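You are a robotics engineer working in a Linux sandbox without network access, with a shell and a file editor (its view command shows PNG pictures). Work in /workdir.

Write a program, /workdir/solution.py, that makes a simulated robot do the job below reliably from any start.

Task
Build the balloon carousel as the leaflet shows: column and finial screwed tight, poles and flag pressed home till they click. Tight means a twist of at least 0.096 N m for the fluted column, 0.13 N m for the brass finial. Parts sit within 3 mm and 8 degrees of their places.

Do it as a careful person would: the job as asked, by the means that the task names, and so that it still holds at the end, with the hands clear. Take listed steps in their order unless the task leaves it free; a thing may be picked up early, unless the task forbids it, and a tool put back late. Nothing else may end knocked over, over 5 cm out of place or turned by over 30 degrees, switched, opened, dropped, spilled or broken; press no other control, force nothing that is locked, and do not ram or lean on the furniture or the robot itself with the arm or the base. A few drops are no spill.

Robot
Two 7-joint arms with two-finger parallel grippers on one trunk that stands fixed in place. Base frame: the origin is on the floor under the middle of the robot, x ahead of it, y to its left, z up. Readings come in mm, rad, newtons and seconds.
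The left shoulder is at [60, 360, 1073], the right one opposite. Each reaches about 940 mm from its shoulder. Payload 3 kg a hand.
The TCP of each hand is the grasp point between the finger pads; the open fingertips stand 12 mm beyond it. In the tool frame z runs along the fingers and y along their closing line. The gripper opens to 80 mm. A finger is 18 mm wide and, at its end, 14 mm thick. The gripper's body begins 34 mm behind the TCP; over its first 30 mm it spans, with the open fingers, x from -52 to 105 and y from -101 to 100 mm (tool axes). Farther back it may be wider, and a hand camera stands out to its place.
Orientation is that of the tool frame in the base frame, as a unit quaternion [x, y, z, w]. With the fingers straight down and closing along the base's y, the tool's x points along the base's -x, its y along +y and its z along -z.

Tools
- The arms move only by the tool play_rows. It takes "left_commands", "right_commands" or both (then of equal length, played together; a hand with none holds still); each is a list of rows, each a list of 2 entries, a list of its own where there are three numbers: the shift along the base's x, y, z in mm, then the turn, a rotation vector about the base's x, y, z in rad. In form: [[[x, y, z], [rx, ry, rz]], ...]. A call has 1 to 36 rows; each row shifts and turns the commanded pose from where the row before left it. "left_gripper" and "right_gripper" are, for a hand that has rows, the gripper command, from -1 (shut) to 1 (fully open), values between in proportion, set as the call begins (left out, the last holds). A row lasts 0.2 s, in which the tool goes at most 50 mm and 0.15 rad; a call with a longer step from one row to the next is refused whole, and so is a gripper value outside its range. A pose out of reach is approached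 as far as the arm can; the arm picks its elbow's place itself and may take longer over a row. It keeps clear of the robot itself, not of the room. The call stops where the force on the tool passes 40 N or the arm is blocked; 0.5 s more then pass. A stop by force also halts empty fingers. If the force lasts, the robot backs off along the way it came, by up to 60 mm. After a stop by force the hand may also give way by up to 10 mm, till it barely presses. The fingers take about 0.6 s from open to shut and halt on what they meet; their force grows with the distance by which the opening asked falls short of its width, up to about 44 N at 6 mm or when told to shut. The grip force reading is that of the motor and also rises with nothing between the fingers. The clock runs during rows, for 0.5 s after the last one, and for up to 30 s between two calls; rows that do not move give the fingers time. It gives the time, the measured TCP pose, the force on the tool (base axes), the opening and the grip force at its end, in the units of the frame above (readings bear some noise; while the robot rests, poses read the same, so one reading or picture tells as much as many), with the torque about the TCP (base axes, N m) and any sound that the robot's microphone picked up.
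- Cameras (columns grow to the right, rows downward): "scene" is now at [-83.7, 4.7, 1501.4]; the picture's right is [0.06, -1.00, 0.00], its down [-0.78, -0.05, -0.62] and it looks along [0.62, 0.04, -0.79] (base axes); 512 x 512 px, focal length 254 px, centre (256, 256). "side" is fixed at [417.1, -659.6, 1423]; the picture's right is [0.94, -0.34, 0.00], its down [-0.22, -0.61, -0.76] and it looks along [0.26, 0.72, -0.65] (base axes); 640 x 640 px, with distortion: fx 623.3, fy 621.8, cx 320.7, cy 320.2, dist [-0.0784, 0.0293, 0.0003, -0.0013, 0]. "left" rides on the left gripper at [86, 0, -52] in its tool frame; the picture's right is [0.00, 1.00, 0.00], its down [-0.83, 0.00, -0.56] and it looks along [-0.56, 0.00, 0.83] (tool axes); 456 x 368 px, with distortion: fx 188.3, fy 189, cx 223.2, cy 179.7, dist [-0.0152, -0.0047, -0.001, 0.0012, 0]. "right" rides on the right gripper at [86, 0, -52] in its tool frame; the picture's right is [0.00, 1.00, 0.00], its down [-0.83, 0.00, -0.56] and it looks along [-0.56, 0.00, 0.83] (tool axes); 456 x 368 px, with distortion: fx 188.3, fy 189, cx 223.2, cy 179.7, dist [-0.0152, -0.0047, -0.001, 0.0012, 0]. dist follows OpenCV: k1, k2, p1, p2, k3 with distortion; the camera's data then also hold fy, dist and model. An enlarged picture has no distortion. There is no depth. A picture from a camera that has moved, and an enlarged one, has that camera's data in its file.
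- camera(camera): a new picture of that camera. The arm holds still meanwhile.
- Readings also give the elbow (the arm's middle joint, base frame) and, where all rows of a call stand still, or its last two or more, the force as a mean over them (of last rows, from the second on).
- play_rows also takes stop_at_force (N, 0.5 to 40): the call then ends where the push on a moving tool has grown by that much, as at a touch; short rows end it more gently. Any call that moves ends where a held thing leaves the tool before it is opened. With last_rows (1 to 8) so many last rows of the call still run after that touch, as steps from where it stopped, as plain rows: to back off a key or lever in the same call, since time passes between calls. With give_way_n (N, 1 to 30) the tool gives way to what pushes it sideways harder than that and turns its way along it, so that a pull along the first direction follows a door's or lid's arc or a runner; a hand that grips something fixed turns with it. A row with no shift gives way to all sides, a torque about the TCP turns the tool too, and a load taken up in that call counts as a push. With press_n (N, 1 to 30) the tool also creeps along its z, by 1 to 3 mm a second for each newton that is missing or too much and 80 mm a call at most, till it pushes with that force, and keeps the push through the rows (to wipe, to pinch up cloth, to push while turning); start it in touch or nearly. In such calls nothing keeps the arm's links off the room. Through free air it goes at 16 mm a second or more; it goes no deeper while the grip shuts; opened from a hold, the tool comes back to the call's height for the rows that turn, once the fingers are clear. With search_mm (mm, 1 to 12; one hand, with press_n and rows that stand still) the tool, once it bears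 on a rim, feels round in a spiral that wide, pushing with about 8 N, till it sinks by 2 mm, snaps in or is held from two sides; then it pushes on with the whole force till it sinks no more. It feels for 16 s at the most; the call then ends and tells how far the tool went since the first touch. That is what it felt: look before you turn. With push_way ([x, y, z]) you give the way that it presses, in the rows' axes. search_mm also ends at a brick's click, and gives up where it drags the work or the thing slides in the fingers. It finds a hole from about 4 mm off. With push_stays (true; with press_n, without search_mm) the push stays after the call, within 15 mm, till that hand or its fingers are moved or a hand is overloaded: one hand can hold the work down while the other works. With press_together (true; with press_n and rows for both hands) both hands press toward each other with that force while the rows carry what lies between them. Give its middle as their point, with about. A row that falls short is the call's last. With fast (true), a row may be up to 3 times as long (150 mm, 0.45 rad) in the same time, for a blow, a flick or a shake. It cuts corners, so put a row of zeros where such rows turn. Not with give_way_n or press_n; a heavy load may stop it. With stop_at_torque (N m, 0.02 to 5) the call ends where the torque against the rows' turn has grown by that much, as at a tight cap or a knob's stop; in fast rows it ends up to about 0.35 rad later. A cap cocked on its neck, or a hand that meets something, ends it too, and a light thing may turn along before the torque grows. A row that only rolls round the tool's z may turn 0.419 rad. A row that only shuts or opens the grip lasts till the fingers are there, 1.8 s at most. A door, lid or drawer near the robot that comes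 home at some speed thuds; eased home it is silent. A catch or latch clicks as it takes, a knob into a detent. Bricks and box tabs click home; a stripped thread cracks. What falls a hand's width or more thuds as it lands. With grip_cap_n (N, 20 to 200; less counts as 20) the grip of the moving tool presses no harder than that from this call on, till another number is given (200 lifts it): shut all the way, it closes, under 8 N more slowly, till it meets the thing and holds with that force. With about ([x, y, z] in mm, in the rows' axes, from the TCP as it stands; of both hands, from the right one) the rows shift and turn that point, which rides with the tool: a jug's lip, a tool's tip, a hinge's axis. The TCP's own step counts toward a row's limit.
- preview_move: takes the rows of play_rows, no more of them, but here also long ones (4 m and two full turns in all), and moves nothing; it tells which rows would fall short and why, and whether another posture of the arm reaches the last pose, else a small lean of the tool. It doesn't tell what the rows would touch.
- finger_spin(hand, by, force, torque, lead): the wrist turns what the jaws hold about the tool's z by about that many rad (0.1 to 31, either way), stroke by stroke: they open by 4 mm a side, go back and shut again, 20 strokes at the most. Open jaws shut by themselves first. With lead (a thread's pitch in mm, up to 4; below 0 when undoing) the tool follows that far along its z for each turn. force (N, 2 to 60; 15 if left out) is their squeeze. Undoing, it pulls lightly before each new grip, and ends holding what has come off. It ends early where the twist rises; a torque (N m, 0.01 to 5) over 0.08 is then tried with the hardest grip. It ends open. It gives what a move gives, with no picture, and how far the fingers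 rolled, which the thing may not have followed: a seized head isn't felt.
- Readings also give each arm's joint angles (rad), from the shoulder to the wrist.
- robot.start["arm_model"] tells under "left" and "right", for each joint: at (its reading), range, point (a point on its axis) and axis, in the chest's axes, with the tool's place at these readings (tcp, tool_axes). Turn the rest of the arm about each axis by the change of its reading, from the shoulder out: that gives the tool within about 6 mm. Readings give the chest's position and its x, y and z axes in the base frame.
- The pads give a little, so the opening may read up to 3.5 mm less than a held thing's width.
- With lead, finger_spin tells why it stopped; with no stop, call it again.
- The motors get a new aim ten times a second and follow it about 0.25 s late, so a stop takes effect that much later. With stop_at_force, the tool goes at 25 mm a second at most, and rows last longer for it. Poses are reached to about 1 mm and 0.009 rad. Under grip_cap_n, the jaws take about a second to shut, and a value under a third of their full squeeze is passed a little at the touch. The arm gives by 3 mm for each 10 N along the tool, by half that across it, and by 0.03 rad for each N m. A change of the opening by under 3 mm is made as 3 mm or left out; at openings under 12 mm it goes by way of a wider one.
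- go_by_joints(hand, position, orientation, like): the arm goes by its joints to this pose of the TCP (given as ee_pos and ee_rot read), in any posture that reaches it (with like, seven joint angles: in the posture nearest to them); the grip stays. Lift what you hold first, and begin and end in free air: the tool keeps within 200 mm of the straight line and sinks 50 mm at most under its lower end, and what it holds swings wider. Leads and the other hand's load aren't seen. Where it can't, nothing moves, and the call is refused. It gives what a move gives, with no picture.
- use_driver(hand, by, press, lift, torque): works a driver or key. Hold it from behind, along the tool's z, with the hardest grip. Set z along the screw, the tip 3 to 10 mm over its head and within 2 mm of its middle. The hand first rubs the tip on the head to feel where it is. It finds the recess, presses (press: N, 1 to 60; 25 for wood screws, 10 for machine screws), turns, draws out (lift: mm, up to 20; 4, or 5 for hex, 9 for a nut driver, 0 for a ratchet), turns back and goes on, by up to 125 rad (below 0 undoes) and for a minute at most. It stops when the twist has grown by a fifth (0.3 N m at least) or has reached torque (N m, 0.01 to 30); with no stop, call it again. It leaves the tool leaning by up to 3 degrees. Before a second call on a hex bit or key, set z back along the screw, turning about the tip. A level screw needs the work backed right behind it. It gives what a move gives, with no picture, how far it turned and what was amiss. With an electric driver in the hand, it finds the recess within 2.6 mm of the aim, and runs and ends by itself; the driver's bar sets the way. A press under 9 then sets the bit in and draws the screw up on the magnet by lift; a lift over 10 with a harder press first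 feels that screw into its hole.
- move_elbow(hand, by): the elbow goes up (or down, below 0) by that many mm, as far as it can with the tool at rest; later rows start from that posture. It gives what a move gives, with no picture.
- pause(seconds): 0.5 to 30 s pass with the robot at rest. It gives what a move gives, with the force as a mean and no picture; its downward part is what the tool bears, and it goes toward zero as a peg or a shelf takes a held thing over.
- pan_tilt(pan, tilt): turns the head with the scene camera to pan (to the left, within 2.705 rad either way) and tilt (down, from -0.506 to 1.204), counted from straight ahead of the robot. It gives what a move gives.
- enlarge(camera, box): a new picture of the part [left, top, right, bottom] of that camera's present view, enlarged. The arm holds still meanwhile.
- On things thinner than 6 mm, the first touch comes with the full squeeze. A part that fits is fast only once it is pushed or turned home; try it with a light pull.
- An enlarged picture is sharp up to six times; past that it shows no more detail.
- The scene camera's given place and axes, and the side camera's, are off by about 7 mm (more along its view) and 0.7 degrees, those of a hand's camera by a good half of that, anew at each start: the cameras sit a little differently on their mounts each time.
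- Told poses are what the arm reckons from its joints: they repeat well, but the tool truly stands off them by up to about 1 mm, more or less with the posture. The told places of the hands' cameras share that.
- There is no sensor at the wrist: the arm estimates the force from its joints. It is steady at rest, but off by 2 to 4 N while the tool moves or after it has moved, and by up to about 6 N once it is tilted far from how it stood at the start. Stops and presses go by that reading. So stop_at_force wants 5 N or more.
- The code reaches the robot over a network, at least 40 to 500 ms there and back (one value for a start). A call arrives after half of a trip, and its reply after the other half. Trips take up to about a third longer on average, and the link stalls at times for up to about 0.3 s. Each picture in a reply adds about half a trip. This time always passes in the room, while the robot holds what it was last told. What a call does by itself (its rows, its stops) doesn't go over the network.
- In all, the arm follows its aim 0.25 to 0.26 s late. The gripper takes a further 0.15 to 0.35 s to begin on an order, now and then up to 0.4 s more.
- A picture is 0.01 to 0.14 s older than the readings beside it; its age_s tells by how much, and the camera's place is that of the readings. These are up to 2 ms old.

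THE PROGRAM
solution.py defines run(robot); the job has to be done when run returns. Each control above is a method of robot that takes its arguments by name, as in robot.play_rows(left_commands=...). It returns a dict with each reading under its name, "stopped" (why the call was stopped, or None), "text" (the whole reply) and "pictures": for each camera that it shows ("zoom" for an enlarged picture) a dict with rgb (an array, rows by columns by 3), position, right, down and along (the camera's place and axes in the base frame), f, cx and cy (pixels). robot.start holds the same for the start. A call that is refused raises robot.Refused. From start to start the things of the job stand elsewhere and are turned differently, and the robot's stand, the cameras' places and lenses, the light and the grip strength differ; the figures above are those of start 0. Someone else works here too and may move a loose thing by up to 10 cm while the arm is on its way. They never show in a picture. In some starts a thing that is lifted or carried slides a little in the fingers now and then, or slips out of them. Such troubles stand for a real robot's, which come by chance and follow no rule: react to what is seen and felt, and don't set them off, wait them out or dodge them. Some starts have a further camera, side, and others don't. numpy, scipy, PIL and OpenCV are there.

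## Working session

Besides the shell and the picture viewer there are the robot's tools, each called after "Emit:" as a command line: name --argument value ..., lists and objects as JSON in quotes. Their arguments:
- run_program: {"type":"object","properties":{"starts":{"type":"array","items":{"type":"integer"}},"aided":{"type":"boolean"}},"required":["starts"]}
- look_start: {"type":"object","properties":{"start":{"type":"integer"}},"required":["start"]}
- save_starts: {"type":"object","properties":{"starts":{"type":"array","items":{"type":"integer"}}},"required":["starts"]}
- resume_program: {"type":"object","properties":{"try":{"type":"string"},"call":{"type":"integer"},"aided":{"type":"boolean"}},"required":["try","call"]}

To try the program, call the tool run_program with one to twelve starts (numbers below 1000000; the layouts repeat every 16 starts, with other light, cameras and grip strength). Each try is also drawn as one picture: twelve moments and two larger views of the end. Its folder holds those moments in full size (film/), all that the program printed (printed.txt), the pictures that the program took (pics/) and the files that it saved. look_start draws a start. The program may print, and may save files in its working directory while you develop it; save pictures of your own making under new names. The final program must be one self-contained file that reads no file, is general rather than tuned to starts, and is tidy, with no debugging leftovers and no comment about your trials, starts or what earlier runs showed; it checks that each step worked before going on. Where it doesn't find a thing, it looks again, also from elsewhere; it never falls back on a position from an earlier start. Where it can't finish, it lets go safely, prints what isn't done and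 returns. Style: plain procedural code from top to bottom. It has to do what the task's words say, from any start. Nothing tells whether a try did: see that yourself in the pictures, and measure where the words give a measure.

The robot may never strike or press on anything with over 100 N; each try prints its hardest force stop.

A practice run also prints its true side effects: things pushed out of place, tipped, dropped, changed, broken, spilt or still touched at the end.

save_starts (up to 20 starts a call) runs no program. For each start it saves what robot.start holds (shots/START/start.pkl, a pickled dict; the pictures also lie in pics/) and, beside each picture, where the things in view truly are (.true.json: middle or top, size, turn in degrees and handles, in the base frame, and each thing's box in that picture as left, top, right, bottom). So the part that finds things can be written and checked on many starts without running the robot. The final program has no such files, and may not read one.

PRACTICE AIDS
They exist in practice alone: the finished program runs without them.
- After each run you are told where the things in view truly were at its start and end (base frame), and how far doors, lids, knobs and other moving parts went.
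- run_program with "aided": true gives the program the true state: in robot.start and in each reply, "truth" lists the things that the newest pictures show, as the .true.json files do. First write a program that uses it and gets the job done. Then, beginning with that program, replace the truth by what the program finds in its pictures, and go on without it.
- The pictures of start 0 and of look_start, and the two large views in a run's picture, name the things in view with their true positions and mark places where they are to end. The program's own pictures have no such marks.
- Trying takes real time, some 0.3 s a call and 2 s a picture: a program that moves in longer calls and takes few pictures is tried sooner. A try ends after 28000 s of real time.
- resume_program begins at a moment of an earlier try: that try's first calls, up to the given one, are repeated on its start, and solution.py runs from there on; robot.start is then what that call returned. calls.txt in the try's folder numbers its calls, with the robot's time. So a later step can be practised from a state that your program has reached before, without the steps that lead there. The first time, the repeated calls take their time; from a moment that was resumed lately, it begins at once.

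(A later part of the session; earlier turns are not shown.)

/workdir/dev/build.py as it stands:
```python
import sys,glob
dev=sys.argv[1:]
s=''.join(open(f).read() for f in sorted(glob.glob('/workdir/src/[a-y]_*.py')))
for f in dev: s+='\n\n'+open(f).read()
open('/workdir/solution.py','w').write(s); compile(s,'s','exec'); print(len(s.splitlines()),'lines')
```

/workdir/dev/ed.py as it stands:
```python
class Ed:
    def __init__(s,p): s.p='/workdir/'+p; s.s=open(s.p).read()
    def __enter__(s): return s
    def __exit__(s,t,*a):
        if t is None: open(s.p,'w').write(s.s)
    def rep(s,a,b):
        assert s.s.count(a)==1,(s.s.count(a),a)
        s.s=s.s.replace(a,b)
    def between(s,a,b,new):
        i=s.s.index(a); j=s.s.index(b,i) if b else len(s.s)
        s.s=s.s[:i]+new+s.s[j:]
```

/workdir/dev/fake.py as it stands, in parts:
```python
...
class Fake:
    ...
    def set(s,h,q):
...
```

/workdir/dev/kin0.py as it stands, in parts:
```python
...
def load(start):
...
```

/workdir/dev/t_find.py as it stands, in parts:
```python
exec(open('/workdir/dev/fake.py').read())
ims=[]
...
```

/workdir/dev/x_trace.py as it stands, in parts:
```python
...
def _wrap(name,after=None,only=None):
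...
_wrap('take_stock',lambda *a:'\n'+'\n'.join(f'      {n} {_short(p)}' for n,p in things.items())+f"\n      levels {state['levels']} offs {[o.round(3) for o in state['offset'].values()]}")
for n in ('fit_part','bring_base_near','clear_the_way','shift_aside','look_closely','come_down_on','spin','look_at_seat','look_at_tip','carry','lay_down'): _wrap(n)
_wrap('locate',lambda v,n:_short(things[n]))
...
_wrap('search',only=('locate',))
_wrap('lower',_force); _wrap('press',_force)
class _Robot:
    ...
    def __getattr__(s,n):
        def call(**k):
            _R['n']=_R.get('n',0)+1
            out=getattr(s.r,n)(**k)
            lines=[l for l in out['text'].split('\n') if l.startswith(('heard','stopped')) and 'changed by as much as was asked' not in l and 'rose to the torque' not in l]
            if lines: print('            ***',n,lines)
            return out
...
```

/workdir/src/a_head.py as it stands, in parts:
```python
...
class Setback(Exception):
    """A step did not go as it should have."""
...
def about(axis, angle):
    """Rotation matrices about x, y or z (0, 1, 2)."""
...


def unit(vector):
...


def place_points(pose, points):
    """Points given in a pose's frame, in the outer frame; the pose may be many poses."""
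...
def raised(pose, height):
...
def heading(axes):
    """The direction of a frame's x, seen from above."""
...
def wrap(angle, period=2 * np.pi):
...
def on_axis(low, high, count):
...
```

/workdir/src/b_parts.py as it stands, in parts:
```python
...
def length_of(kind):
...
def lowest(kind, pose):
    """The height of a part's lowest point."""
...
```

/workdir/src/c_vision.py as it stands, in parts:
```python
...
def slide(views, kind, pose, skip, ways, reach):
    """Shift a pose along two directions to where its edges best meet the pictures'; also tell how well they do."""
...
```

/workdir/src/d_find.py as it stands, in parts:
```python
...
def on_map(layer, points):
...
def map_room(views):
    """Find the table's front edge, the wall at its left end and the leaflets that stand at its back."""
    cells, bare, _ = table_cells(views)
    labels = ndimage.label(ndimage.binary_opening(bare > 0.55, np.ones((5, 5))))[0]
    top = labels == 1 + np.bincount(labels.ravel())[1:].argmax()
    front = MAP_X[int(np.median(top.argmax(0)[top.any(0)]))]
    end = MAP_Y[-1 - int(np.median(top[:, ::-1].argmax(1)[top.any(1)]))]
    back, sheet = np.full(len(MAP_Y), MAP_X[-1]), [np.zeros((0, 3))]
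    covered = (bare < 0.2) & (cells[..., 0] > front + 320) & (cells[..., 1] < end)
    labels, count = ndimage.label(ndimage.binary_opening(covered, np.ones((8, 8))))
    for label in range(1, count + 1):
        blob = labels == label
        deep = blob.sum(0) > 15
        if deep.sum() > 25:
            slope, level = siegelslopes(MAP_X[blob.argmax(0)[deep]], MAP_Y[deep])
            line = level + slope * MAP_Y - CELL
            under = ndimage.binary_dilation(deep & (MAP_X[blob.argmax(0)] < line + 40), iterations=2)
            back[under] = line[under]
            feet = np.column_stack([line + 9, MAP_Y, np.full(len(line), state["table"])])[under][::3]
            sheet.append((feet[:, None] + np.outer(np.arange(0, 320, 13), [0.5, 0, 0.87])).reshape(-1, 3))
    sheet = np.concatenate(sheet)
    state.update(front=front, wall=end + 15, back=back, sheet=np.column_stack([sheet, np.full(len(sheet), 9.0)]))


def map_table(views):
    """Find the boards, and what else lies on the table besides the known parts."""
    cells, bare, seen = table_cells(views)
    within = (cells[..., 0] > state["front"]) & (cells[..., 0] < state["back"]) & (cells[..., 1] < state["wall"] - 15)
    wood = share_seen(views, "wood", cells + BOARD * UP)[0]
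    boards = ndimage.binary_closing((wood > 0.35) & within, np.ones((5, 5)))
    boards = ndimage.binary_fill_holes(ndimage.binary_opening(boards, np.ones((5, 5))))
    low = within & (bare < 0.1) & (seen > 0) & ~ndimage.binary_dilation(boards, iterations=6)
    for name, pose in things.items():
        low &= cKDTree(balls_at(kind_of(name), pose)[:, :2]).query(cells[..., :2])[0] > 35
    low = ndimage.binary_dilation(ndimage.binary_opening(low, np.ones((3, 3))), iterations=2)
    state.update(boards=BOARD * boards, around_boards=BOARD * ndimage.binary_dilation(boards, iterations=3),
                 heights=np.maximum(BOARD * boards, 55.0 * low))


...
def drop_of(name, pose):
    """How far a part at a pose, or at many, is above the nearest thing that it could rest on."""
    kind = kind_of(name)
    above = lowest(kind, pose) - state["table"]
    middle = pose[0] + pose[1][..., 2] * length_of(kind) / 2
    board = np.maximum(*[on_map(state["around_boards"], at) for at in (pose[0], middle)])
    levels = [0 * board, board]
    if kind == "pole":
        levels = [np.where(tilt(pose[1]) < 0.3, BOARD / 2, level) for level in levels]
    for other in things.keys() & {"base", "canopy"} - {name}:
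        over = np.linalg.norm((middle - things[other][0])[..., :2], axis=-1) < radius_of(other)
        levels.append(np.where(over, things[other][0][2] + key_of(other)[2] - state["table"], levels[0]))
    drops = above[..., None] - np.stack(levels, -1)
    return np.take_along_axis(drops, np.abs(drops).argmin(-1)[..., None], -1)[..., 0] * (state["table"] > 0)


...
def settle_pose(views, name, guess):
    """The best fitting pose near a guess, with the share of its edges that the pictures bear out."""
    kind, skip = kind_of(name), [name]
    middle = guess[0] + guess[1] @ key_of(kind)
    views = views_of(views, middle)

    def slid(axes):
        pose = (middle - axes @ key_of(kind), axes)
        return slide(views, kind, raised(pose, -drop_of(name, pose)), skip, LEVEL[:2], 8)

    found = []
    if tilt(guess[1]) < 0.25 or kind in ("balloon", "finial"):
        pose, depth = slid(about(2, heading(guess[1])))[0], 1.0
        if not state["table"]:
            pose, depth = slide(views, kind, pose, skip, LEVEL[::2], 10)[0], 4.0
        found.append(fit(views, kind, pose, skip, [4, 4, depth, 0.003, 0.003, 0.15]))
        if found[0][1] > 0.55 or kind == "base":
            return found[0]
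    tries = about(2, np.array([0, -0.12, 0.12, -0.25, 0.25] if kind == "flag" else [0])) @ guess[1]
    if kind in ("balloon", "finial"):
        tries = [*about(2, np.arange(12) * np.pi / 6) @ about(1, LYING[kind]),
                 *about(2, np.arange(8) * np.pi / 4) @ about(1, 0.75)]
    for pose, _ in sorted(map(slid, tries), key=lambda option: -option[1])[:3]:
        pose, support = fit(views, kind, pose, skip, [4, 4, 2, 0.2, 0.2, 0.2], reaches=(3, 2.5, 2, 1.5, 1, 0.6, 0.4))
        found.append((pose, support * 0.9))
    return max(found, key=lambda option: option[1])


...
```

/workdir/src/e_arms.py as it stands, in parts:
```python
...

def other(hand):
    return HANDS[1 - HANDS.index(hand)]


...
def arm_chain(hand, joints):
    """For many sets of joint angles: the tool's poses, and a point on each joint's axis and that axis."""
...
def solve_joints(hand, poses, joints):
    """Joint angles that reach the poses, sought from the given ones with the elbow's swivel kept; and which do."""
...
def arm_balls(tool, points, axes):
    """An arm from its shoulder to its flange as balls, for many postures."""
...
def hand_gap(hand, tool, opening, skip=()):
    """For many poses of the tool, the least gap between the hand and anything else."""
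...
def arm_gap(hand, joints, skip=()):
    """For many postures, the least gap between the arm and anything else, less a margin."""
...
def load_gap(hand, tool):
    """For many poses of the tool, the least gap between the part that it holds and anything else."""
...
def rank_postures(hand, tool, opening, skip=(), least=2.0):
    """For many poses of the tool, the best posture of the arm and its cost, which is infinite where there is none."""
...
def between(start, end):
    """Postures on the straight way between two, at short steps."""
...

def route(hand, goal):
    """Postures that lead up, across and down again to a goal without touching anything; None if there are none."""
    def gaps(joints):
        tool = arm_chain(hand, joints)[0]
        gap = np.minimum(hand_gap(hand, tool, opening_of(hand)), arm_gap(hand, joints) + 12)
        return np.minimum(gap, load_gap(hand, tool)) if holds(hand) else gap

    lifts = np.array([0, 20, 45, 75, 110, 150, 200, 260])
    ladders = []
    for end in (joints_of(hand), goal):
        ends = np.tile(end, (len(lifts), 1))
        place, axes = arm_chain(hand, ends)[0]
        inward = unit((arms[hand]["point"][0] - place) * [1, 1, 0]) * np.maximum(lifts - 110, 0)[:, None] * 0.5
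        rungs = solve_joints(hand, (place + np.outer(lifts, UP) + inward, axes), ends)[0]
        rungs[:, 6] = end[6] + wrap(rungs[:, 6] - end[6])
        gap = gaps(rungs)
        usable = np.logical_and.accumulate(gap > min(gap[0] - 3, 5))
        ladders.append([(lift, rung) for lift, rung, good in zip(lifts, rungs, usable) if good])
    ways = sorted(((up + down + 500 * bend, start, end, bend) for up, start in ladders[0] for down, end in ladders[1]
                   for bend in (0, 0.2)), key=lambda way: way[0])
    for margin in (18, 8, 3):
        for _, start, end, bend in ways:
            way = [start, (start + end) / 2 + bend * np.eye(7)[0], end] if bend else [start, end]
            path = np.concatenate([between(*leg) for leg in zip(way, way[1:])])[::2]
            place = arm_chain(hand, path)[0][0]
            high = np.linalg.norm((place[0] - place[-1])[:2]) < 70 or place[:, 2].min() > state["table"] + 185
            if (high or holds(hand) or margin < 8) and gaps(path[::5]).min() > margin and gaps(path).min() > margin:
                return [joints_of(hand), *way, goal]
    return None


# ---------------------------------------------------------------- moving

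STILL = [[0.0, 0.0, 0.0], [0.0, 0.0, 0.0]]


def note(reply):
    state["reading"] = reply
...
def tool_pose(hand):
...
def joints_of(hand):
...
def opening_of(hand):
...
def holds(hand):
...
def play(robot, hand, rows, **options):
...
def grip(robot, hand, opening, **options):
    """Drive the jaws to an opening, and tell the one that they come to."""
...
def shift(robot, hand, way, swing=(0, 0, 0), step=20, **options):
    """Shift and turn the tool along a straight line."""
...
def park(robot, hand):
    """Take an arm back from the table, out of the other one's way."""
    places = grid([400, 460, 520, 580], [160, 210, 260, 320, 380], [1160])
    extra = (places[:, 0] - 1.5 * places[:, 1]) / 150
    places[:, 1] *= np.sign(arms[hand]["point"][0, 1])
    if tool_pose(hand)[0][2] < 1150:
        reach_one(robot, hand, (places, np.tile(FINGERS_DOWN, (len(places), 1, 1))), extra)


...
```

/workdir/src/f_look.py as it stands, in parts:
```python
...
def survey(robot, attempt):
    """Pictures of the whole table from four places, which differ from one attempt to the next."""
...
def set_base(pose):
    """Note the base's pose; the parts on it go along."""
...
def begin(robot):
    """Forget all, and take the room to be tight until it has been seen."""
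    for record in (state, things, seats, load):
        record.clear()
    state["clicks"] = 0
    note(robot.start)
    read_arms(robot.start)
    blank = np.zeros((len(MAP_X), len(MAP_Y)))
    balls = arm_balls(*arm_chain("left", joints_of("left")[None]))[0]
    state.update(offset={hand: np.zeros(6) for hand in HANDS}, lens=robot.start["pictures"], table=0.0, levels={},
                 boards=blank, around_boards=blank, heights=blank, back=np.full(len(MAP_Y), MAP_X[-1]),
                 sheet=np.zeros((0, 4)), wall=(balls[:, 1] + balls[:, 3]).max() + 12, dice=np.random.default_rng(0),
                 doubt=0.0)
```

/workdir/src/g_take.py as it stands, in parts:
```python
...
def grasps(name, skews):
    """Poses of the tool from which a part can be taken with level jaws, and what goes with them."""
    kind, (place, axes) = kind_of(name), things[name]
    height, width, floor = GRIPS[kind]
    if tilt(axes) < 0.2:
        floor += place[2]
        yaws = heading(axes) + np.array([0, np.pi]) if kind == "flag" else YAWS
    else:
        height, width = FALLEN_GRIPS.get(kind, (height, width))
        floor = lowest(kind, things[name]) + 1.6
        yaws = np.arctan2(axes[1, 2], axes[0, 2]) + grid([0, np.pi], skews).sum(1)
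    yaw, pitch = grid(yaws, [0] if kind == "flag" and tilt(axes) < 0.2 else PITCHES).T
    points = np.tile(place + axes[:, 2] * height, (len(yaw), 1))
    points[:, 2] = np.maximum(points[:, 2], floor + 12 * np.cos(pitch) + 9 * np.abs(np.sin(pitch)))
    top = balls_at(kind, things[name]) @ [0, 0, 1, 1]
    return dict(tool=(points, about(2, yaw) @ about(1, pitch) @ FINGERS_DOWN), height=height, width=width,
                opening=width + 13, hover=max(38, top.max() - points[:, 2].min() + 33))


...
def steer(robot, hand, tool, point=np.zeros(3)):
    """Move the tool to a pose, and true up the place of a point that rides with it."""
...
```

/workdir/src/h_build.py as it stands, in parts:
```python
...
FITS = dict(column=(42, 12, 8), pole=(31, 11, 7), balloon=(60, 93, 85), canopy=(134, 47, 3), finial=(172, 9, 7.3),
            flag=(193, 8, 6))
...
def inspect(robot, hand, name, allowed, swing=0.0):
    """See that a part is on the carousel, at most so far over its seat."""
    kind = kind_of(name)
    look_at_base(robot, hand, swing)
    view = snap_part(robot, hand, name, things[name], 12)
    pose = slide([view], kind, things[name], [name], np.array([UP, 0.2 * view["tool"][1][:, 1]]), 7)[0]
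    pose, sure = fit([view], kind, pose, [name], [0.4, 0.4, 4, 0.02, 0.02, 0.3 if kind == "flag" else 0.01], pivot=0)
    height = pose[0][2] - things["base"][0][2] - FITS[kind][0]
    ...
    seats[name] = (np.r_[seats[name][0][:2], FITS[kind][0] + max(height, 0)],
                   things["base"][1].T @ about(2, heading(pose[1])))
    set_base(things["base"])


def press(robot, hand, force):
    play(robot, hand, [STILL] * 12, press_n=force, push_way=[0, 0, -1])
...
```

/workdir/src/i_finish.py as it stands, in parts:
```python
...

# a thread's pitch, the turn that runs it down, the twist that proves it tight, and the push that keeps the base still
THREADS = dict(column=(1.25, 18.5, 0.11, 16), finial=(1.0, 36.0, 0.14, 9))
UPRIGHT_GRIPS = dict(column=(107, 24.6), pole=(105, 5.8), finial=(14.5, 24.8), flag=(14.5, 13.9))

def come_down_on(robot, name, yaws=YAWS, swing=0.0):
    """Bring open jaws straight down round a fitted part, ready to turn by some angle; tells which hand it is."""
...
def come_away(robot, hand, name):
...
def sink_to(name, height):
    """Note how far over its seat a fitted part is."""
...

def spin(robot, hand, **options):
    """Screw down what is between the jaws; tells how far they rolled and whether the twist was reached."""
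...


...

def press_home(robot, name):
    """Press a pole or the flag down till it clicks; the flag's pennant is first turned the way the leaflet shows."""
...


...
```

```bash
cd /workdir && cp -r src /tmp/src_021 && python3 - <<'E'
import sys; sys.path.insert(0,'/workdir/dev')
from ed import Ed
with Ed('src/e_arms.py') as e:
    e.between('def route(hand, goal):','# ---------------------------------------------------------------- moving','''def route(hand, goal):
    """Postures that lead up, across and down again to a goal without touching anything; None if there are none."""
    def gaps(joints):
        tool = arm_chain(hand, joints)[0]
        gap = hand_gap(hand, tool, opening_of(hand))
        return np.minimum(gap, load_gap(hand, tool)) if holds(hand) else gap

    def clear(path, margin):
        return all(arm_gap(hand, part).min() > min(margin / 2 + 2, arm_room) and gaps(part).min() > margin
                   for part in (path[::5], path))

    arm_room = arm_gap(hand, np.array([joints_of(hand), goal])).min() - 1
    lifts = np.array([0, 20, 45, 75, 110, 150, 200, 260])
    ladders = []
    for end in (joints_of(hand), goal):
        ends = np.tile(end, (len(lifts), 1))
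        place, axes = arm_chain(hand, ends)[0]
        inward = unit((arms[hand]["point"][0] - place) * [1, 1, 0]) * np.maximum(lifts - 110, 0)[:, None] * 0.5
        rungs = solve_joints(hand, (place + np.outer(lifts, UP) + inward, axes), ends)[0]
        rungs[:, 6] = end[6] + wrap(rungs[:, 6] - end[6])
        gap = gaps(rungs)
        usable = np.logical_and.accumulate((gap > min(gap[0] - 3, 5)) & (arm_gap(hand, rungs) > min(arm_room, 3)))
        ladders.append([(lift, rung) for lift, rung, good in zip(lifts, rungs, usable) if good])
    ways = sorted(((up + down + 500 * bend, start, end, bend) for up, start in ladders[0] for down, end in ladders[1]
                   for bend in (0, 0.25, 0.5)), key=lambda way: way[0])
    for margin in (18, 8, 3):
        for _, start, end, bend in ways:
            way = [start, (start + end) / 2 + bend * np.eye(7)[0], end] if bend else [start, end]
            path = np.concatenate([between(*leg) for leg in zip(way, way[1:])])[::2]
            place = arm_chain(hand, path)[0][0]
            high = np.linalg.norm((place[0] - place[-1])[:2]) < 70 or place[:, 2].min() > state["table"] + 185
            if (high or holds(hand) or margin < 8) and clear(path, margin):
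                return [joints_of(hand), *way, goal]
    return None


''')
    e.rep('''    places[:, 1] *= np.sign(arms[hand]["point"][0, 1])
''','''    places[:, 1] *= np.sign(arms[hand]["point"][0, 1])
    extra += 9 * (places[:, 1] > state["wall"] - 215)
''')
with Ed('src/f_look.py') as e:
    e.rep('''    balls = arm_balls(*arm_chain("left", joints_of("left")[None]))[0]
''','')
    e.rep('''wall=(balls[:, 1] + balls[:, 3]).max() + 12, dice=np.random.default_rng(0),
                 doubt=0.0)''','''wall=arms["left"]["point"][0, 1] + 80, dice=np.random.default_rng(0), doubt=0.0)''')
with Ed('src/d_find.py') as e:
    e.rep('wall=end + 15','wall=end + 8')
    e.rep('state["wall"] - 15)','state["wall"] - 8)')
    e.rep('''    boards = ndimage.binary_closing((wood > 0.35) & within, np.ones((5, 5)))
    boards = ndimage.binary_fill_holes(ndimage.binary_opening(boards, np.ones((5, 5))))
''','''    boards = ndimage.binary_closing((wood > 0.35) & within, np.ones((5, 5)))
    boards = ndimage.binary_opening(boards, np.ones((5, 5)))
    labels, count = ndimage.label(boards)
    for label in range(1, count + 1):
        boards |= ndimage.binary_closing(labels == label, np.ones((11, 11)))
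''')
    e.rep('''    middle = pose[0] + pose[1][..., 2] * length_of(kind) / 2
    board = np.maximum(*[on_map(state["around_boards"], at) for at in (pose[0], middle)])
    levels = [0 * board, board]
''','''    core = place_points(pose, on_axis(0, length_of(kind), 3))
    middle = core[..., 1, :]
    levels = [on_map(state["boards"], core).min(-1), on_map(state["around_boards"], core[..., :2, :]).max(-1)]
''')
    e.rep('''        found.append((pose, support * 0.9))
''','''        found.append((pose, support * 0.8))
        pose = slide(views, kind, raised(pose, -drop_of(name, pose)), skip, LEVEL[:2], 5)[0]
        pose, support = fit(views, kind, pose, skip, [4, 4, 0.4, 0.03, 0.03, 0.1], pivot=0.35 * length_of(kind))
        found.append((pose, support * 0.92))
''')
with Ed('src/g_take.py') as e:
    e.rep('floor = lowest(kind, things[name]) + 1.6','floor = lowest(kind, things[name]) - min(drop_of(name, things[name]), 0) + 1.6')
with Ed('src/h_build.py') as e:
    e.rep('''    """See that a part is on the carousel, at most so far over its seat."""''','''    """See that a part is on the carousel, at most so far over its seat; tells how far that is."""''')
    e.rep('''                   things["base"][1].T @ about(2, heading(pose[1])))
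    set_base(things["base"])

''','''                   things["base"][1].T @ about(2, heading(pose[1])))
    set_base(things["base"])
    return height

''')
with Ed('src/i_finish.py') as e:
    e.between("# a thread's pitch","UPRIGHT_GRIPS",'''# a thread's pitch, the turn that runs it down, and a twist that is safely over the one asked for
THREADS = dict(column=(1.25, 18.5, 0.15), finial=(1.0, 37.5, 0.18))
ROLL_STEP = 0.06
''')
    e.between('def spin(robot','def press_home','''def run_down(robot, hand, name):
    """Spin the part between the jaws down its thread till the twist rises."""
    lead, turns, _ = THREADS[name]
    (place, axes), wrist = tool_pose(hand), joints_of(hand)[6]
    height, total = seats[name][0][2] - FITS[name][0], 0.0
    for _ in range(8):
        text = note(robot.finger_spin(hand=hand, by=13, force=20, torque=0.1, lead=lead))["text"]
        total += sum(map(float, re.findall(r"fingers rolled: *(-?[\\d.]*\\d)", text)))
        shift(robot, hand, np.zeros(3), (joints_of(hand)[6] - wrist) * UP)
        steer(robot, hand, (place - min(total * lead / (2 * np.pi), height) * UP, axes))
        if "rose to the torque" in text or total > turns + 12:
            break


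def roll(robot, hand, steps):
    """Roll the tool clockwise in short steps; tells the twist against it after each."""
    return [play(robot, hand, [[np.zeros(3), -ROLL_STEP * UP]])[f"{hand}_ft_torque"][2] for _ in range(steps)]


def screw_tight(robot, name):
    """Run a part down its thread, then turn it on till the arm feels more twist than with empty jaws."""
    for _ in range(4):
        hand = come_down_on(robot, name, swing=-1.5)
        run_down(robot, hand, name)
        enough = np.mean(roll(robot, hand, 9)[1:]) + THREADS[name][2]
        grip(robot, hand, 0, grip_cap_n=200)
        twists = roll(robot, hand, 9)
        while np.mean(twists[-6:]) < enough and len(twists) < 20:
            twists += roll(robot, hand, 1)
        come_away(robot, hand, name)
        height = inspect(robot, hand, name, FITS[name][2], ROLL_STEP * len(twists) + 0.1)
        if np.mean(twists[-6:]) >= enough and height < 2.2:
            return
    raise Setback(f"the {name} does not get tight")


''')
with Ed('dev/x_trace.py') as e:
    e.rep("'come_down_on','spin',","'come_down_on','run_down',")
    e.rep("_wrap('lower',_force)","_roll=roll\ndef roll(*a):\n    r=_roll(*a); print('            roll',np.round(r,2),joints_of(a[1])[6].round(2),opening_of(a[1])); return r\n_wrap('lower',_force)")
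    e.rep("            if lines: print","            if n=='finger_spin': lines+=[str(out['time'])]+[l for l in out['text'].split('\\n') if 'rolled' in l or 'rose' in l]\n            if lines: print")
E
sed -n 1,30p dev/t_plan.py; cat dev/t_find.py; ls /tmp/found* /tmp/cal.pkl
```

```text
exec(open('/workdir/dev/fake.py').read())
for s in map(int,sys.argv[1:]):
    r,V,C,T=load_cal(s); r.say=False; th,st=pickle.load(open(f'/tmp/found{s}.pkl','rb')); things.update(th); state['levels']={h:state['table'] for h in HANDS}
    map_room(V); map_table(V); park(r,'left'); park(r,'right')
    def pick_up(robot,name,goals,skews=(0,)):
        p=plan_grasp(name,goals,skews); print('  base',things['base'][0],'->',goals['poses'][0][0],p and (p['hand'],round(p['cost'],1)))
        if p: set_base((goals['poses'][0][0],goals['poses'][1][0]))
        return False
    print(s,'base',things['base'][0]); bring_base_near(r)
    for name in ("column", *POLES, *BALLOONS, "canopy", "finial", "flag"):
        t0=time.time(); g=seat_goals(name); p=plan_grasp(name,g,(0,)); note_=''
        if not p:
            g2=spare_goals(name,things[name]); p=plan_grasp(name,g2,(0,-.4,.4,-.8,.8)); note_='RELOCATE'
            if not p: print('   ',name,'NO PLAN',things[name][0]); things.pop(name); continue
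            print('   ',name,note_,p['hand'],things[name][0],things[name][1][:,2]); things.pop(name); continue
        w=grasps(name,(0,)); tool=tuple(x[p['choice']] for x in w['tool']); held=compose(invert(tool),things[name]); was=things.pop(name)
        j,c=rank_goals(p['hand'],held,w['opening'],g,[other(p['hand'])]); k=c.argmin()
        sl=np.degrees(slant_of(held))
        if abs(sl)>1 or p['cost']>5.5: print('   ',name,p['hand'],was[0].round(),'cost',round(p['cost'],1),'slant',round(sl),'h',g['heights'][k],'t',round(time.time()-t0,1))
        seats[name]=(g['seats'][k],LEVEL); set_base(things['base'])
exec(open('/workdir/dev/fake.py').read())
ims=[]
for s in map(int,sys.argv[1:]):
    r,V,C,T=load_cal(s); t00=time.time(); map_room(V); map_table(V); line=''
    for name in ('canopy',)+BALLOONS+('column',)+POLES+('finial','flag'):
        t0=time.time()
        f=search(V,name,spots_for(name))
        f=[f]
        if f[0][0] is None: print('  NONE',name); continue
        things[name]=f[0][0]; e,t=err(T,name,f[0][0])
        tl=np.degrees(tilt(f[0][0][1])); line+=f' {f[0][1]:.2f}'
        if np.abs(e).max()>(4.5 if name=='flag' else 3) or abs(tl-t['tilt'])>6 or f[0][1]<0.4 or len(f)>1: print('  ',name,e,'tilt',round(tl),t['tilt'],np.array([x[1] for x in f]),round(time.time()-t0,1))
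    map_table(V); print(s,line,round(time.time()-t00))
    im2=np.zeros(state['heights'].shape+(3,)); im2[...,0]=state['boards']*12; im2[...,2]=state['heights']*4
    for i in (im2,): i[((state['back']-400)/4).astype(int),np.arange(len(MAP_Y))]=255; i[int((state['front']-400)/4)]=255; i[:,int((state['wall']+640)/4)]=255
    ims+=[im2]
    pickle.dump((dict(things),{k:v for k,v in state.items() if k!='lens'}),open(f'/tmp/found{s}.pkl','wb'))
sheet(ims,4,f'/tmp/m1_{sys.argv[1]}.png',1.1)
/tmp/cal.pkl
/tmp/found32.pkl
/tmp/found33.pkl
/tmp/found34.pkl
/tmp/found35.pkl
/tmp/found36.pkl
/tmp/found37.pkl
/tmp/found38.pkl
/tmp/found39.pkl
```

```bash
cd /workdir && python3 - <<'E'
import sys; sys.path.insert(0,'/workdir/dev')
from ed import Ed
with Ed('src/i_finish.py') as e:
    e.rep('''        steer(robot, hand, (place - min(total * lead / (2 * np.pi), height) * UP, axes))
''','''        sunk = min(total * lead / (2 * np.pi), height)
        sink_to(name, height - sunk)
        steer(robot, hand, (place - sunk * UP, axes))
''')
E
(python3 dev/t_find.py 32 33 34 35 > /tmp/a.txt 2>&1 &  python3 dev/t_find.py 36 37 38 39 > /tmp/b.txt 2>&1; wait); cat /tmp/a.txt /tmp/b.txt
cat > /tmp/t.py <<'E'
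exec(open('/workdir/dev/fake.py').read())
for s in range(16):
    st=pickle.load(open(f'/workdir/shots/{s}/start.pkl','rb')); st['stopped']=None
    r=Fake(st); r.say=False; begin(r)
    worst=[99,99]; oldset=r.set; n=[0]
    def gbj(hand,position,orientation,like):
        if hand=='left':
            P=between(joints_of(hand),np.array(like)); B=arm_balls(*arm_chain(hand,P))
            # gap to an alcove wall with its corner at x=150
            dx=np.maximum(150-B[...,0],0); dy=444-B[...,1]
            worst[0]=min(worst[0],(np.hypot(dx,np.maximum(dy,0))-B[...,3]).min())
        n[0]+=1
        return r.set(hand,np.array(like))
    r.go_by_joints=gbj
    def enlarge(robot,hand,c,h): return 1
    t0=time.time(); V=survey(r,0); V2=survey(r,1); V3=survey(r,2)
    print(s,len(V),len(V2),len(V3),np.round(worst[0]),n,round(time.time()-t0,1),joints_of('left'))
E
python3 /tmp/t.py
```

```text
32  0.77 0.58 0.50 0.52 0.55 0.66 0.56 0.58 0.61 0.62 0.67 0.63 41
   flag [-0.8  -0.96  2.86] tilt 108 102 [0.53] 7.4
33  0.73 0.62 0.73 0.70 0.61 0.68 0.69 0.66 0.66 0.68 0.67 0.53 36
34  0.67 0.53 0.61 0.61 0.54 0.63 0.70 0.61 0.59 0.84 0.64 0.66 31
   flag [0.17 1.78 4.98] tilt 106 92 [0.5] 5.2
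35  0.74 0.53 0.54 0.61 0.55 0.68 0.62 0.59 0.58 0.63 0.76 0.50 40
36  0.74 0.50 0.61 0.69 0.57 0.66 0.73 0.72 0.69 0.82 0.53 0.59 38
37  0.77 0.61 0.53 0.68 0.42 0.72 0.65 0.63 0.63 0.66 0.70 0.61 48
38  0.71 0.58 0.61 0.63 0.62 0.61 0.77 0.81 0.73 0.82 0.66 0.63 30
39  0.64 0.58 0.57 0.57 0.50 0.63 0.69 0.72 0.67 0.54 0.63 0.57 34
0 8 8 8 33.0 [11] 7.5 [-0.22 -0.69  0.5   2.4   0.32  1.38  0.11]
1 8 8 8 -18.0 [12] 7.8 [-0.22 -0.69  0.5   2.4   0.32  1.38  0.11]
2 8 8 8 -8.0 [11] 7.7 [-0.22 -0.69  0.5   2.4   0.32  1.38  0.11]
3 8 8 8 -25.0 [11] 7.6 [-0.22 -0.69  0.5   2.4   0.32  1.38  0.11]
4 8 8 8 -18.0 [11] 7.3 [-0.23 -0.69  0.5   2.4   0.32  1.38  0.11]
5 8 8 8 26.0 [11] 7.1 [-0.23 -0.69  0.5   2.4   0.32  1.38  0.11]
6 8 8 8 -10.0 [12] 7.2 [-0.23 -0.69  0.5   2.4   0.32  1.38  0.11]
7 8 8 8 -18.0 [12] 7.1 [-0.23 -0.69  0.5   2.4   0.32  1.38  0.11]
8 8 8 8 -3.0 [12] 7.2 [-0.24 -0.48  0.5   2.27  0.23  1.32  0.15]
9 8 8 8 35.0 [11] 7.2 [-0.23 -0.69  0.5   2.4   0.32  1.38  0.11]
10 8 8 8 3.0 [12] 7.5 [-0.12 -0.41  0.5   2.21  0.2   1.3   0.29]
11 8 8 8 -20.0 [11] 7.5 [-0.23 -0.69  0.5   2.4   0.32  1.38  0.11]
12 8 8 8 99 [10] 53.1 [-0.01  0.06  0.    2.21 -0.    0.88 -0.01]
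13 8 8 8 12.0 [11] 6.7 [-0.22 -0.69  0.5   2.4   0.32  1.38  0.11]
14 8 8 8 -12.0 [11] 7.0 [-0.23 -0.69  0.5   2.4   0.32  1.38  0.11]
15 8 8 8 -22.0 [11] 7.0 [-0.23 -0.69  0.5   2.4   0.32  1.38  0.11]
```

```bash
cd /workdir && cat > /tmp/t.py <<'E'
exec(open('/workdir/dev/fake.py').read())
st=pickle.load(open(f'/workdir/shots/0/start.pkl','rb')); st['stopped']=None
r=Fake(st); begin(r); print(state['wall'],arms['left']['point'],arms['left']['range'])
park(r,'left'); park(r,'right')
places=np.array([[600,170,1080.],[620,135,1080],[640,100,1080],[620,20,1080],[640,-15,1080]])
j,c=rank_postures('left',(places,np.tile(FINGERS_DOWN,(5,1,1))),80,least=8); print(j,c,arm_gap('left',j))
B=arm_balls(*arm_chain('left',np.r_[j,joints_of('left')[None]])); print((B[...,1]+B[...,3]).round())
for g in j:
  for bend in (0,.25,.5):
    m=(joints_of('left')+g)/2+bend*np.eye(7)[0]; P=np.r_[between(joints_of('left'),m),between(m,g)]; print(bend,arm_gap('left',P).min().round(),hand_gap('left',arm_chain('left',P)[0],80).min().round(),end=' | ')
  print()
for s in range(16):
    st=pickle.load(open(f'/workdir/shots/{s}/start.pkl','rb')); r=Fake(st); begin(r); B=arm_balls(*arm_chain('left',joints_of('left')[None]))[0]
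    print(s,tool_pose('left')[0],joints_of('left'),(B[:,1]+B[:,3]).max().round(),B[(B[:,1]+B[:,3]).argmax()],st['chest position'],arms['left']['point'][0])
E
python3 /tmp/t.py
```

```text
440.0 [[  59.9  360.  1073.1]
 [  59.9  360.  1073.1]
 [ -44.7  370.8 1371.1]
 [  30.9  352.  1398.3]
 [ 395.4  273.  1275.4]
 [ 395.4  273.  1275.4]
 [ 481.7  255.4 1168.4]] [[-2.86  2.86]
 [-1.73  1.73]
 [-2.86  2.86]
 [ 0.1   3.04]
 [-2.86  2.86]
 [-0.58  3.12]
 [-3.65  2.08]]
  gbj left [ 400.  210. 1160.] [-0.22 -0.69  0.5   2.4   0.32  1.38  0.11]
  gbj right [ 400. -380. 1160.] [-0.06 -0.7   0.    2.48 -0.    1.36 -0.06]
[[ 1.3   0.12 -1.    1.96  0.11  1.12  0.26]
 [ 0.85  0.18 -0.5   1.84  0.1   1.15  0.32]
 [ 0.42  0.26  0.    1.7  -0.    1.18  0.42]
 [ 0.55  0.32  0.    1.61 -0.    1.21  0.55]
 [ 0.57  0.45  0.    1.42 -0.    1.27  0.57]] [1.04 0.72 0.49 0.44 0.44] [21.21 30.81 27.5  45.58 61.13]
[[399. 413. 314. 330. 312. 327. 335. 326. 242. 220. 220. 222.]
 [395. 403. 306. 318. 296. 306. 309. 294. 212. 185. 185. 187.]
 [402. 406. 312. 323. 294. 295. 288. 265. 185. 150. 150. 152.]
 [388. 377. 288. 288. 252. 241. 224. 190. 115.  70.  70.  72.]
 [373. 354. 266. 266. 228. 214. 193. 156.  83.  35.  35.  37.]
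 [393. 403. 305. 318. 308. 334. 353. 355. 269. 260. 260. 262.]]
0 -65.0 118.0 | 0.25 -64.0 128.0 | 0.5 -65.0 128.0 | 
0 -41.0 128.0 | 0.25 -41.0 128.0 | 0.5 -43.0 128.0 | 
0 -19.0 128.0 | 0.25 -18.0 128.0 | 0.5 -21.0 128.0 | 
0 -16.0 128.0 | 0.25 -17.0 128.0 | 0.5 -20.0 128.0 | 
0 -15.0 128.0 | 0.25 -14.0 128.0 | 0.5 -17.0 67.0 | 
0 [ 481.9  255.4 1068.3] [ 0.1  -0.34  0.13  2.44  0.05  1.04  0.2 ] 468.0 [  42.75  402.57 1400.6    65.  ] [-0.1, 0.0, 1073.1] [  59.9  360.  1073.1]
1 [ 608.   277.3 1010.5] [ 0.08  0.08  0.07  2.13 -0.01  0.93  0.15] 462.0 [ 175.58  396.78 1380.67   65.  ] [-0.0, 0.0, 1073.0] [  60.14  359.98 1073.  ]
2 [ 549.6  251.8 1042.2] [ 0.11 -0.11  0.1   2.27  0.01  0.98  0.21] 462.0 [ 118.17  396.82 1396.48   65.  ] [0.0, 0.1, 1073.0] [  60.14  360.08 1073.  ]
3 [562.7 314.3 987.7] [ 0.07 -0.02  0.02  2.33  0.    0.84  0.09] 470.0 [ 141.04  404.88 1390.61   65.  ] [-0.0, 0.2, 1073.1] [  60.14  360.18 1073.1 ]
4 [ 587.8  272.7 1082.2] [ 0.12 -0.05  0.04  2.1   0.    1.09  0.16] 465.0 [ 135.13  399.68 1392.54   65.  ] [0.0, 0.0, 1072.9] [  60.14  359.98 1072.9 ]
5 [ 508.   264.8 1063.2] [ 0.11 -0.26  0.1   2.38  0.03  1.02  0.18] 468.0 [  67.77  402.99 1400.81   65.  ] [-0.0, -0.1, 1073.0] [  60.14  359.88 1073.  ]
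6 [ 542.2  221.1 1007.3] [ 0.2  -0.06  0.08  2.31  0.01  0.89  0.28] 456.0 [ 135.7   390.81 1393.34   65.  ] [0.0, 0.0, 1072.9] [  60.14  359.98 1072.9 ]
7 [ 632.8  286.4 1037.3] [ 0.1   0.12  0.03  2.01 -0.    1.01  0.13] 462.0 [ 185.41  397.15 1376.76   65.  ] [-0.0, -0.1, 1073.0] [  60.14  359.88 1073.  ]
8 [ 589.7  186.9 1072.3] [ 0.22  0.03  0.1   2.03 -0.    1.08  0.32] 447.0 [ 163.4   381.94 1386.5    65.  ] [0.1, 0.1, 1073.1] [  60.24  360.08 1073.1 ]
9 [ 457.   252.6 1064.1] [ 0.11 -0.41  0.15  2.51  0.07  1.03  0.21] 469.0 [  19.    403.76 1398.22   65.  ] [-0.2, -0.1, 1073.0] [  59.94  359.88 1073.  ]
10 [632.2 206.1 992. ] [ 0.2   0.21  0.07  2.   -0.02  0.93  0.27] 441.0 [ 217.39  375.57 1363.42   65.  ] [-0.1, 0.0, 1073.0] [  60.04  359.98 1073.  ]
11 [ 547.5  322.  1004.5] [ 0.04 -0.09  0.04  2.36  0.    0.87  0.07] 472.0 [ 117.2   406.64 1395.43   65.  ] [-0.2, -0.0, 1073.1] [  59.94  359.98 1073.1 ]
12 [596.6 361.9 994.5] [-0.01  0.06  0.    2.21 -0.    0.88 -0.  ] 498.0 [ 508.85  441.75 1201.78   56.  ] [0.1, 0.1, 1072.9] [  60.24  360.08 1072.9 ]
13 [ 535.4  276.4 1082.7] [ 0.08 -0.2   0.09  2.27  0.02  1.08  0.16] 468.0 [  84.78  402.58 1400.26   65.  ] [0.1, 0.1, 1073.2] [  60.24  360.08 1073.2 ]
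14 [ 553.   237.  1005.3] [ 0.11 -0.04  0.13  2.29  0.01  0.89  0.24] 457.0 [ 140.97  391.85 1392.05   65.  ] [-0.1, 0.0, 1073.0] [  60.04  359.98 1073.  ]
15 [ 620.4  296.3 1060.8] [ 0.06  0.06  0.06  2.03 -0.01  1.06  0.11] 466.0 [ 165.47  401.12 1383.77   65.  ] [-0.1, -0.1, 1073.0] [  60.04  359.88 1073.  ]
```

```bash
cd /workdir && cat > /tmp/t.py <<'E'
exec(open('/workdir/dev/fake.py').read())
st=pickle.load(open(f'/workdir/shots/0/start.pkl','rb')); st['stopped']=None
r=Fake(st); begin(r); state['wall']=444
park(r,'left'); park(r,'right')
places=np.array([[600,170,1080.],[620,135,1080],[640,100,1080],[620,20,1080],[640,-15,1080],[770,200,900],[580,250,800],[700,300,800]])
j,c=rank_postures('left',(places,np.tile(FINGERS_DOWN,(8,1,1))),80,least=8); print(j,c,arm_gap('left',j))
for g in j:
  for k in (0,2):
   for bend in (0,.3,.6):
    m=(joints_of('left')+g)/2+bend*np.eye(7)[k]; P=np.r_[between(joints_of('left'),m),between(m,g)]; print(bend,arm_gap('left',P).min().round(),end=' | ')
  print()
E
python3 /tmp/t.py
```

```text
  gbj left [ 400.  210. 1160.] [-0.22 -0.69  0.5   2.4   0.32  1.38  0.11]
  gbj right [ 400. -380. 1160.] [-0.06 -0.7   0.    2.48 -0.    1.36 -0.06]
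[[ 1.3   0.12 -1.    1.96  0.11  1.12  0.26]
 [ 0.38  0.16  0.    1.84 -0.    1.14  0.38]
 [ 0.42  0.26  0.    1.7  -0.    1.18  0.42]
 [ 0.55  0.32  0.    1.61 -0.    1.21  0.55]
 [ 0.57  0.45  0.    1.42 -0.    1.27  0.57]
 [ 0.22  0.74  0.    1.41 -0.    0.99  0.22]
 [ 0.76  0.52 -0.5   2.25  0.53  0.49 -0.16]
 [ 0.56  0.76 -0.5   1.81  0.53  0.71 -0.24]] [1.   0.67 0.47 0.44 0.44 0.53 0.69 0.77] [25.21 14.   31.5  49.58 65.13 22.57 67.01 24.74]
0 -61.0 | 0.3 -60.0 | 0.6 -62.0 | 0 -61.0 | 0.3 -36.0 | 0.6 -19.0 | 
0 -17.0 | 0.3 -17.0 | 0.6 -24.0 | 0 -17.0 | 0.3 4.0 | 0.6 7.0 | 
0 -15.0 | 0.3 -14.0 | 0.6 -20.0 | 0 -15.0 | 0.3 8.0 | 0.6 8.0 | 
0 -12.0 | 0.3 -13.0 | 0.6 -20.0 | 0 -12.0 | 0.3 6.0 | 0.6 6.0 | 
0 -11.0 | 0.3 -11.0 | 0.6 -16.0 | 0 -11.0 | 0.3 8.0 | 0.6 8.0 | 
0 -17.0 | 0.3 -7.0 | 0.6 -7.0 | 0 -17.0 | 0.3 7.0 | 0.6 13.0 | 
0 -27.0 | 0.3 -25.0 | 0.6 -27.0 | 0 -27.0 | 0.3 -6.0 | 0.6 5.0 | 
0 -26.0 | 0.3 -20.0 | 0.6 -20.0 | 0 -26.0 | 0.3 -5.0 | 0.6 11.0 | 
```

```bash
cd /workdir && cat >> /tmp/t.py <<'E'
print()
for g in j:
  for vec in ([-.3,0,1],[0,.3,1],[-.3,.3,1],[-.5,.4,1]):
   for bend in (.3,.6,1):
    m=(joints_of('left')+g)/2+bend*np.r_[vec,0,0,0,0]; P=np.r_[between(joints_of('left'),m),between(m,g)]; print(arm_gap('left',P).min().round(),end=' ')
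   print('z',arm_chain('left',P)[0][0][:,2].min().round(),'y',arm_chain('left',P)[0][0][:,1].min().round(),end=' | ')
  print()
E
python3 /tmp/t.py | tail -8
```

```text
-35.0 -16.0 -7.0 z 1076.0 y -55.0 | -28.0 -6.0 -1.0 z 1012.0 y -103.0 | -27.0 -4.0 9.0 z 1012.0 y -54.0 | -26.0 -2.0 13.0 z 981.0 y -1.0 | 
-0.0 9.0 12.0 z 1074.0 y -73.0 | 7.0 11.0 12.0 z 1034.0 y -123.0 | 3.0 12.0 11.0 z 1034.0 y -74.0 | 0.0 9.0 1.0 z 1020.0 y -22.0 | 
6.0 12.0 13.0 z 1080.0 y -96.0 | 10.0 11.0 12.0 z 1051.0 y -145.0 | 8.0 13.0 9.0 z 1051.0 y -95.0 | 5.0 12.0 -3.0 z 1036.0 y -42.0 | 
10.0 11.0 13.0 z 1080.0 y -120.0 | 9.0 10.0 5.0 z 1062.0 y -165.0 | 10.0 13.0 9.0 z 1062.0 y -119.0 | 9.0 11.0 -3.0 z 1046.0 y -68.0 | 
10.0 12.0 13.0 z 1080.0 y -141.0 | 10.0 11.0 -18.0 z 1077.0 y -189.0 | 10.0 13.0 8.0 z 1077.0 y -139.0 | 9.0 10.0 -6.0 z 1063.0 y -86.0 | 
-4.0 4.0 5.0 z 900.0 y -118.0 | 7.0 12.0 12.0 z 900.0 y -190.0 | -4.0 3.0 -8.0 z 900.0 y -115.0 | -12.0 -15.0 -31.0 z 900.0 y -41.0 | 
-6.0 11.0 13.0 z 800.0 y -69.0 | -4.0 9.0 11.0 z 791.0 y -114.0 | -5.0 12.0 11.0 z 791.0 y -70.0 | -6.0 8.0 -3.0 z 782.0 y -22.0 | 
-7.0 11.0 11.0 z 800.0 y -94.0 | -4.0 11.0 13.0 z 786.0 y -163.0 | -7.0 8.0 4.0 z 786.0 y -96.0 | -11.0 -7.0 -17.0 z 775.0 y -31.0 | 
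```

```bash
cd /workdir && python3 - <<'E'
import sys; sys.path.insert(0,'/workdir/dev')
from ed import Ed
with Ed('src/e_arms.py') as e:
    e.rep('for bend in (0, 0.25, 0.5))','for bend in (0, 0.3, 0.6, 1.0))')
    e.rep('bend * np.eye(7)[0]','bend * ELBOW_IN')
    e.rep('''def other(hand):''','''ELBOW_IN = np.array([-0.2, 0.2, 1, 0, 0, 0, 0])  # a change of the joints that swings an arm away from the wall


def other(hand):''')
with Ed('src/f_look.py') as e:
    e.rep('''    state.update(offset=''','''    balls = arm_balls(*arm_chain("left", joints_of("left")[None]))[0]
    state.update(offset=''')
    e.rep('''wall=arms["left"]["point"][0, 1] + 80, dice=np.random.default_rng(0), doubt=0.0)''','''wall=(balls[:, 1] + balls[:, 3]).max() + 10, dice=np.random.default_rng(0),
                 doubt=0.0)''')
E
cat > /tmp/t.py <<'E'
exec(open('/workdir/dev/fake.py').read())
for s in range(16):
    st=pickle.load(open(f'/workdir/shots/{s}/start.pkl','rb')); st['stopped']=None
    r=Fake(st); r.say=False; begin(r)
    worst=[99,99]; oldset=r.set; n=[0]
    def gbj(hand,position,orientation,like):
        if hand=='left':
            P=between(joints_of(hand),np.array(like)); B=arm_balls(*arm_chain(hand,P))
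            worst[0]=min(worst[0],(state['wall']-B[...,1]-B[...,3]).min())
        n[0]+=1
        return r.set(hand,np.array(like))
    r.go_by_joints=gbj
    def enlarge(robot,hand,c,h): return 1
    t0=time.time(); V=survey(r,0); w=state['wall']; a=worst[0]; worst[0]=99; park(r,'left'); state['wall']=444; V2=survey(r,1); V3=survey(r,2); V4=survey(r,0)
    print(s,round(w),len(V),len(V2),len(V3),len(V4),round(a),np.round(worst[0]),n,round(time.time()-t0,1),joints_of('left'))
E
python3 /tmp/t.py
```

```text
0 478 16 16 16 16 10 12.0 [34] 1.0 [ 0.55  0.32  0.    1.61 -0.    1.21  0.55]
1 472 16 16 16 16 10 12.0 [35] 1.0 [0.55 0.32 0.   1.61 0.   1.21 0.55]
2 472 16 16 16 16 10 12.0 [34] 1.0 [0.55 0.32 0.   1.61 0.   1.21 0.55]
3 480 16 16 16 16 10 13.0 [34] 1.1 [ 0.55  0.32  0.    1.61 -0.    1.21  0.55]
4 475 16 16 16 16 10 12.0 [34] 1.0 [ 0.55  0.32  0.    1.61 -0.    1.21  0.55]
5 478 16 16 16 16 10 12.0 [34] 1.0 [0.55 0.32 0.   1.61 0.   1.21 0.55]
6 466 16 16 16 16 10 12.0 [35] 1.0 [ 0.55  0.32  0.    1.61 -0.    1.21  0.55]
7 472 16 16 16 16 10 12.0 [35] 1.0 [ 0.55  0.32  0.    1.61 -0.    1.21  0.55]
8 457 16 16 16 16 10 12.0 [35] 1.0 [ 0.55  0.32  0.    1.61 -0.    1.21  0.55]
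9 479 16 16 16 16 10 12.0 [34] 1.1 [ 0.55  0.32  0.    1.61 -0.    1.21  0.55]
10 451 16 16 16 16 10 12.0 [36] 1.1 [ 0.55  0.32  0.    1.61 -0.    1.21  0.55]
11 482 16 16 16 16 10 12.0 [34] 1.0 [ 0.55  0.32  0.    1.61 -0.    1.21  0.55]
12 508 16 16 16 16 10 12.0 [34] 1.0 [0.55 0.32 0.   1.61 0.   1.21 0.55]
13 478 16 16 16 16 10 12.0 [34] 1.0 [0.55 0.32 0.   1.61 0.   1.21 0.55]
14 467 16 16 16 16 9 12.0 [34] 1.0 [ 0.55  0.32  0.    1.61 -0.    1.21  0.55]
15 476 16 16 16 16 10 12.0 [36] 1.0 [0.54 0.32 0.   1.61 0.   1.21 0.55]
```

```bash
cd /workdir && python3 dev/build.py dev/x_trace.py
```

```text
1948 lines
```

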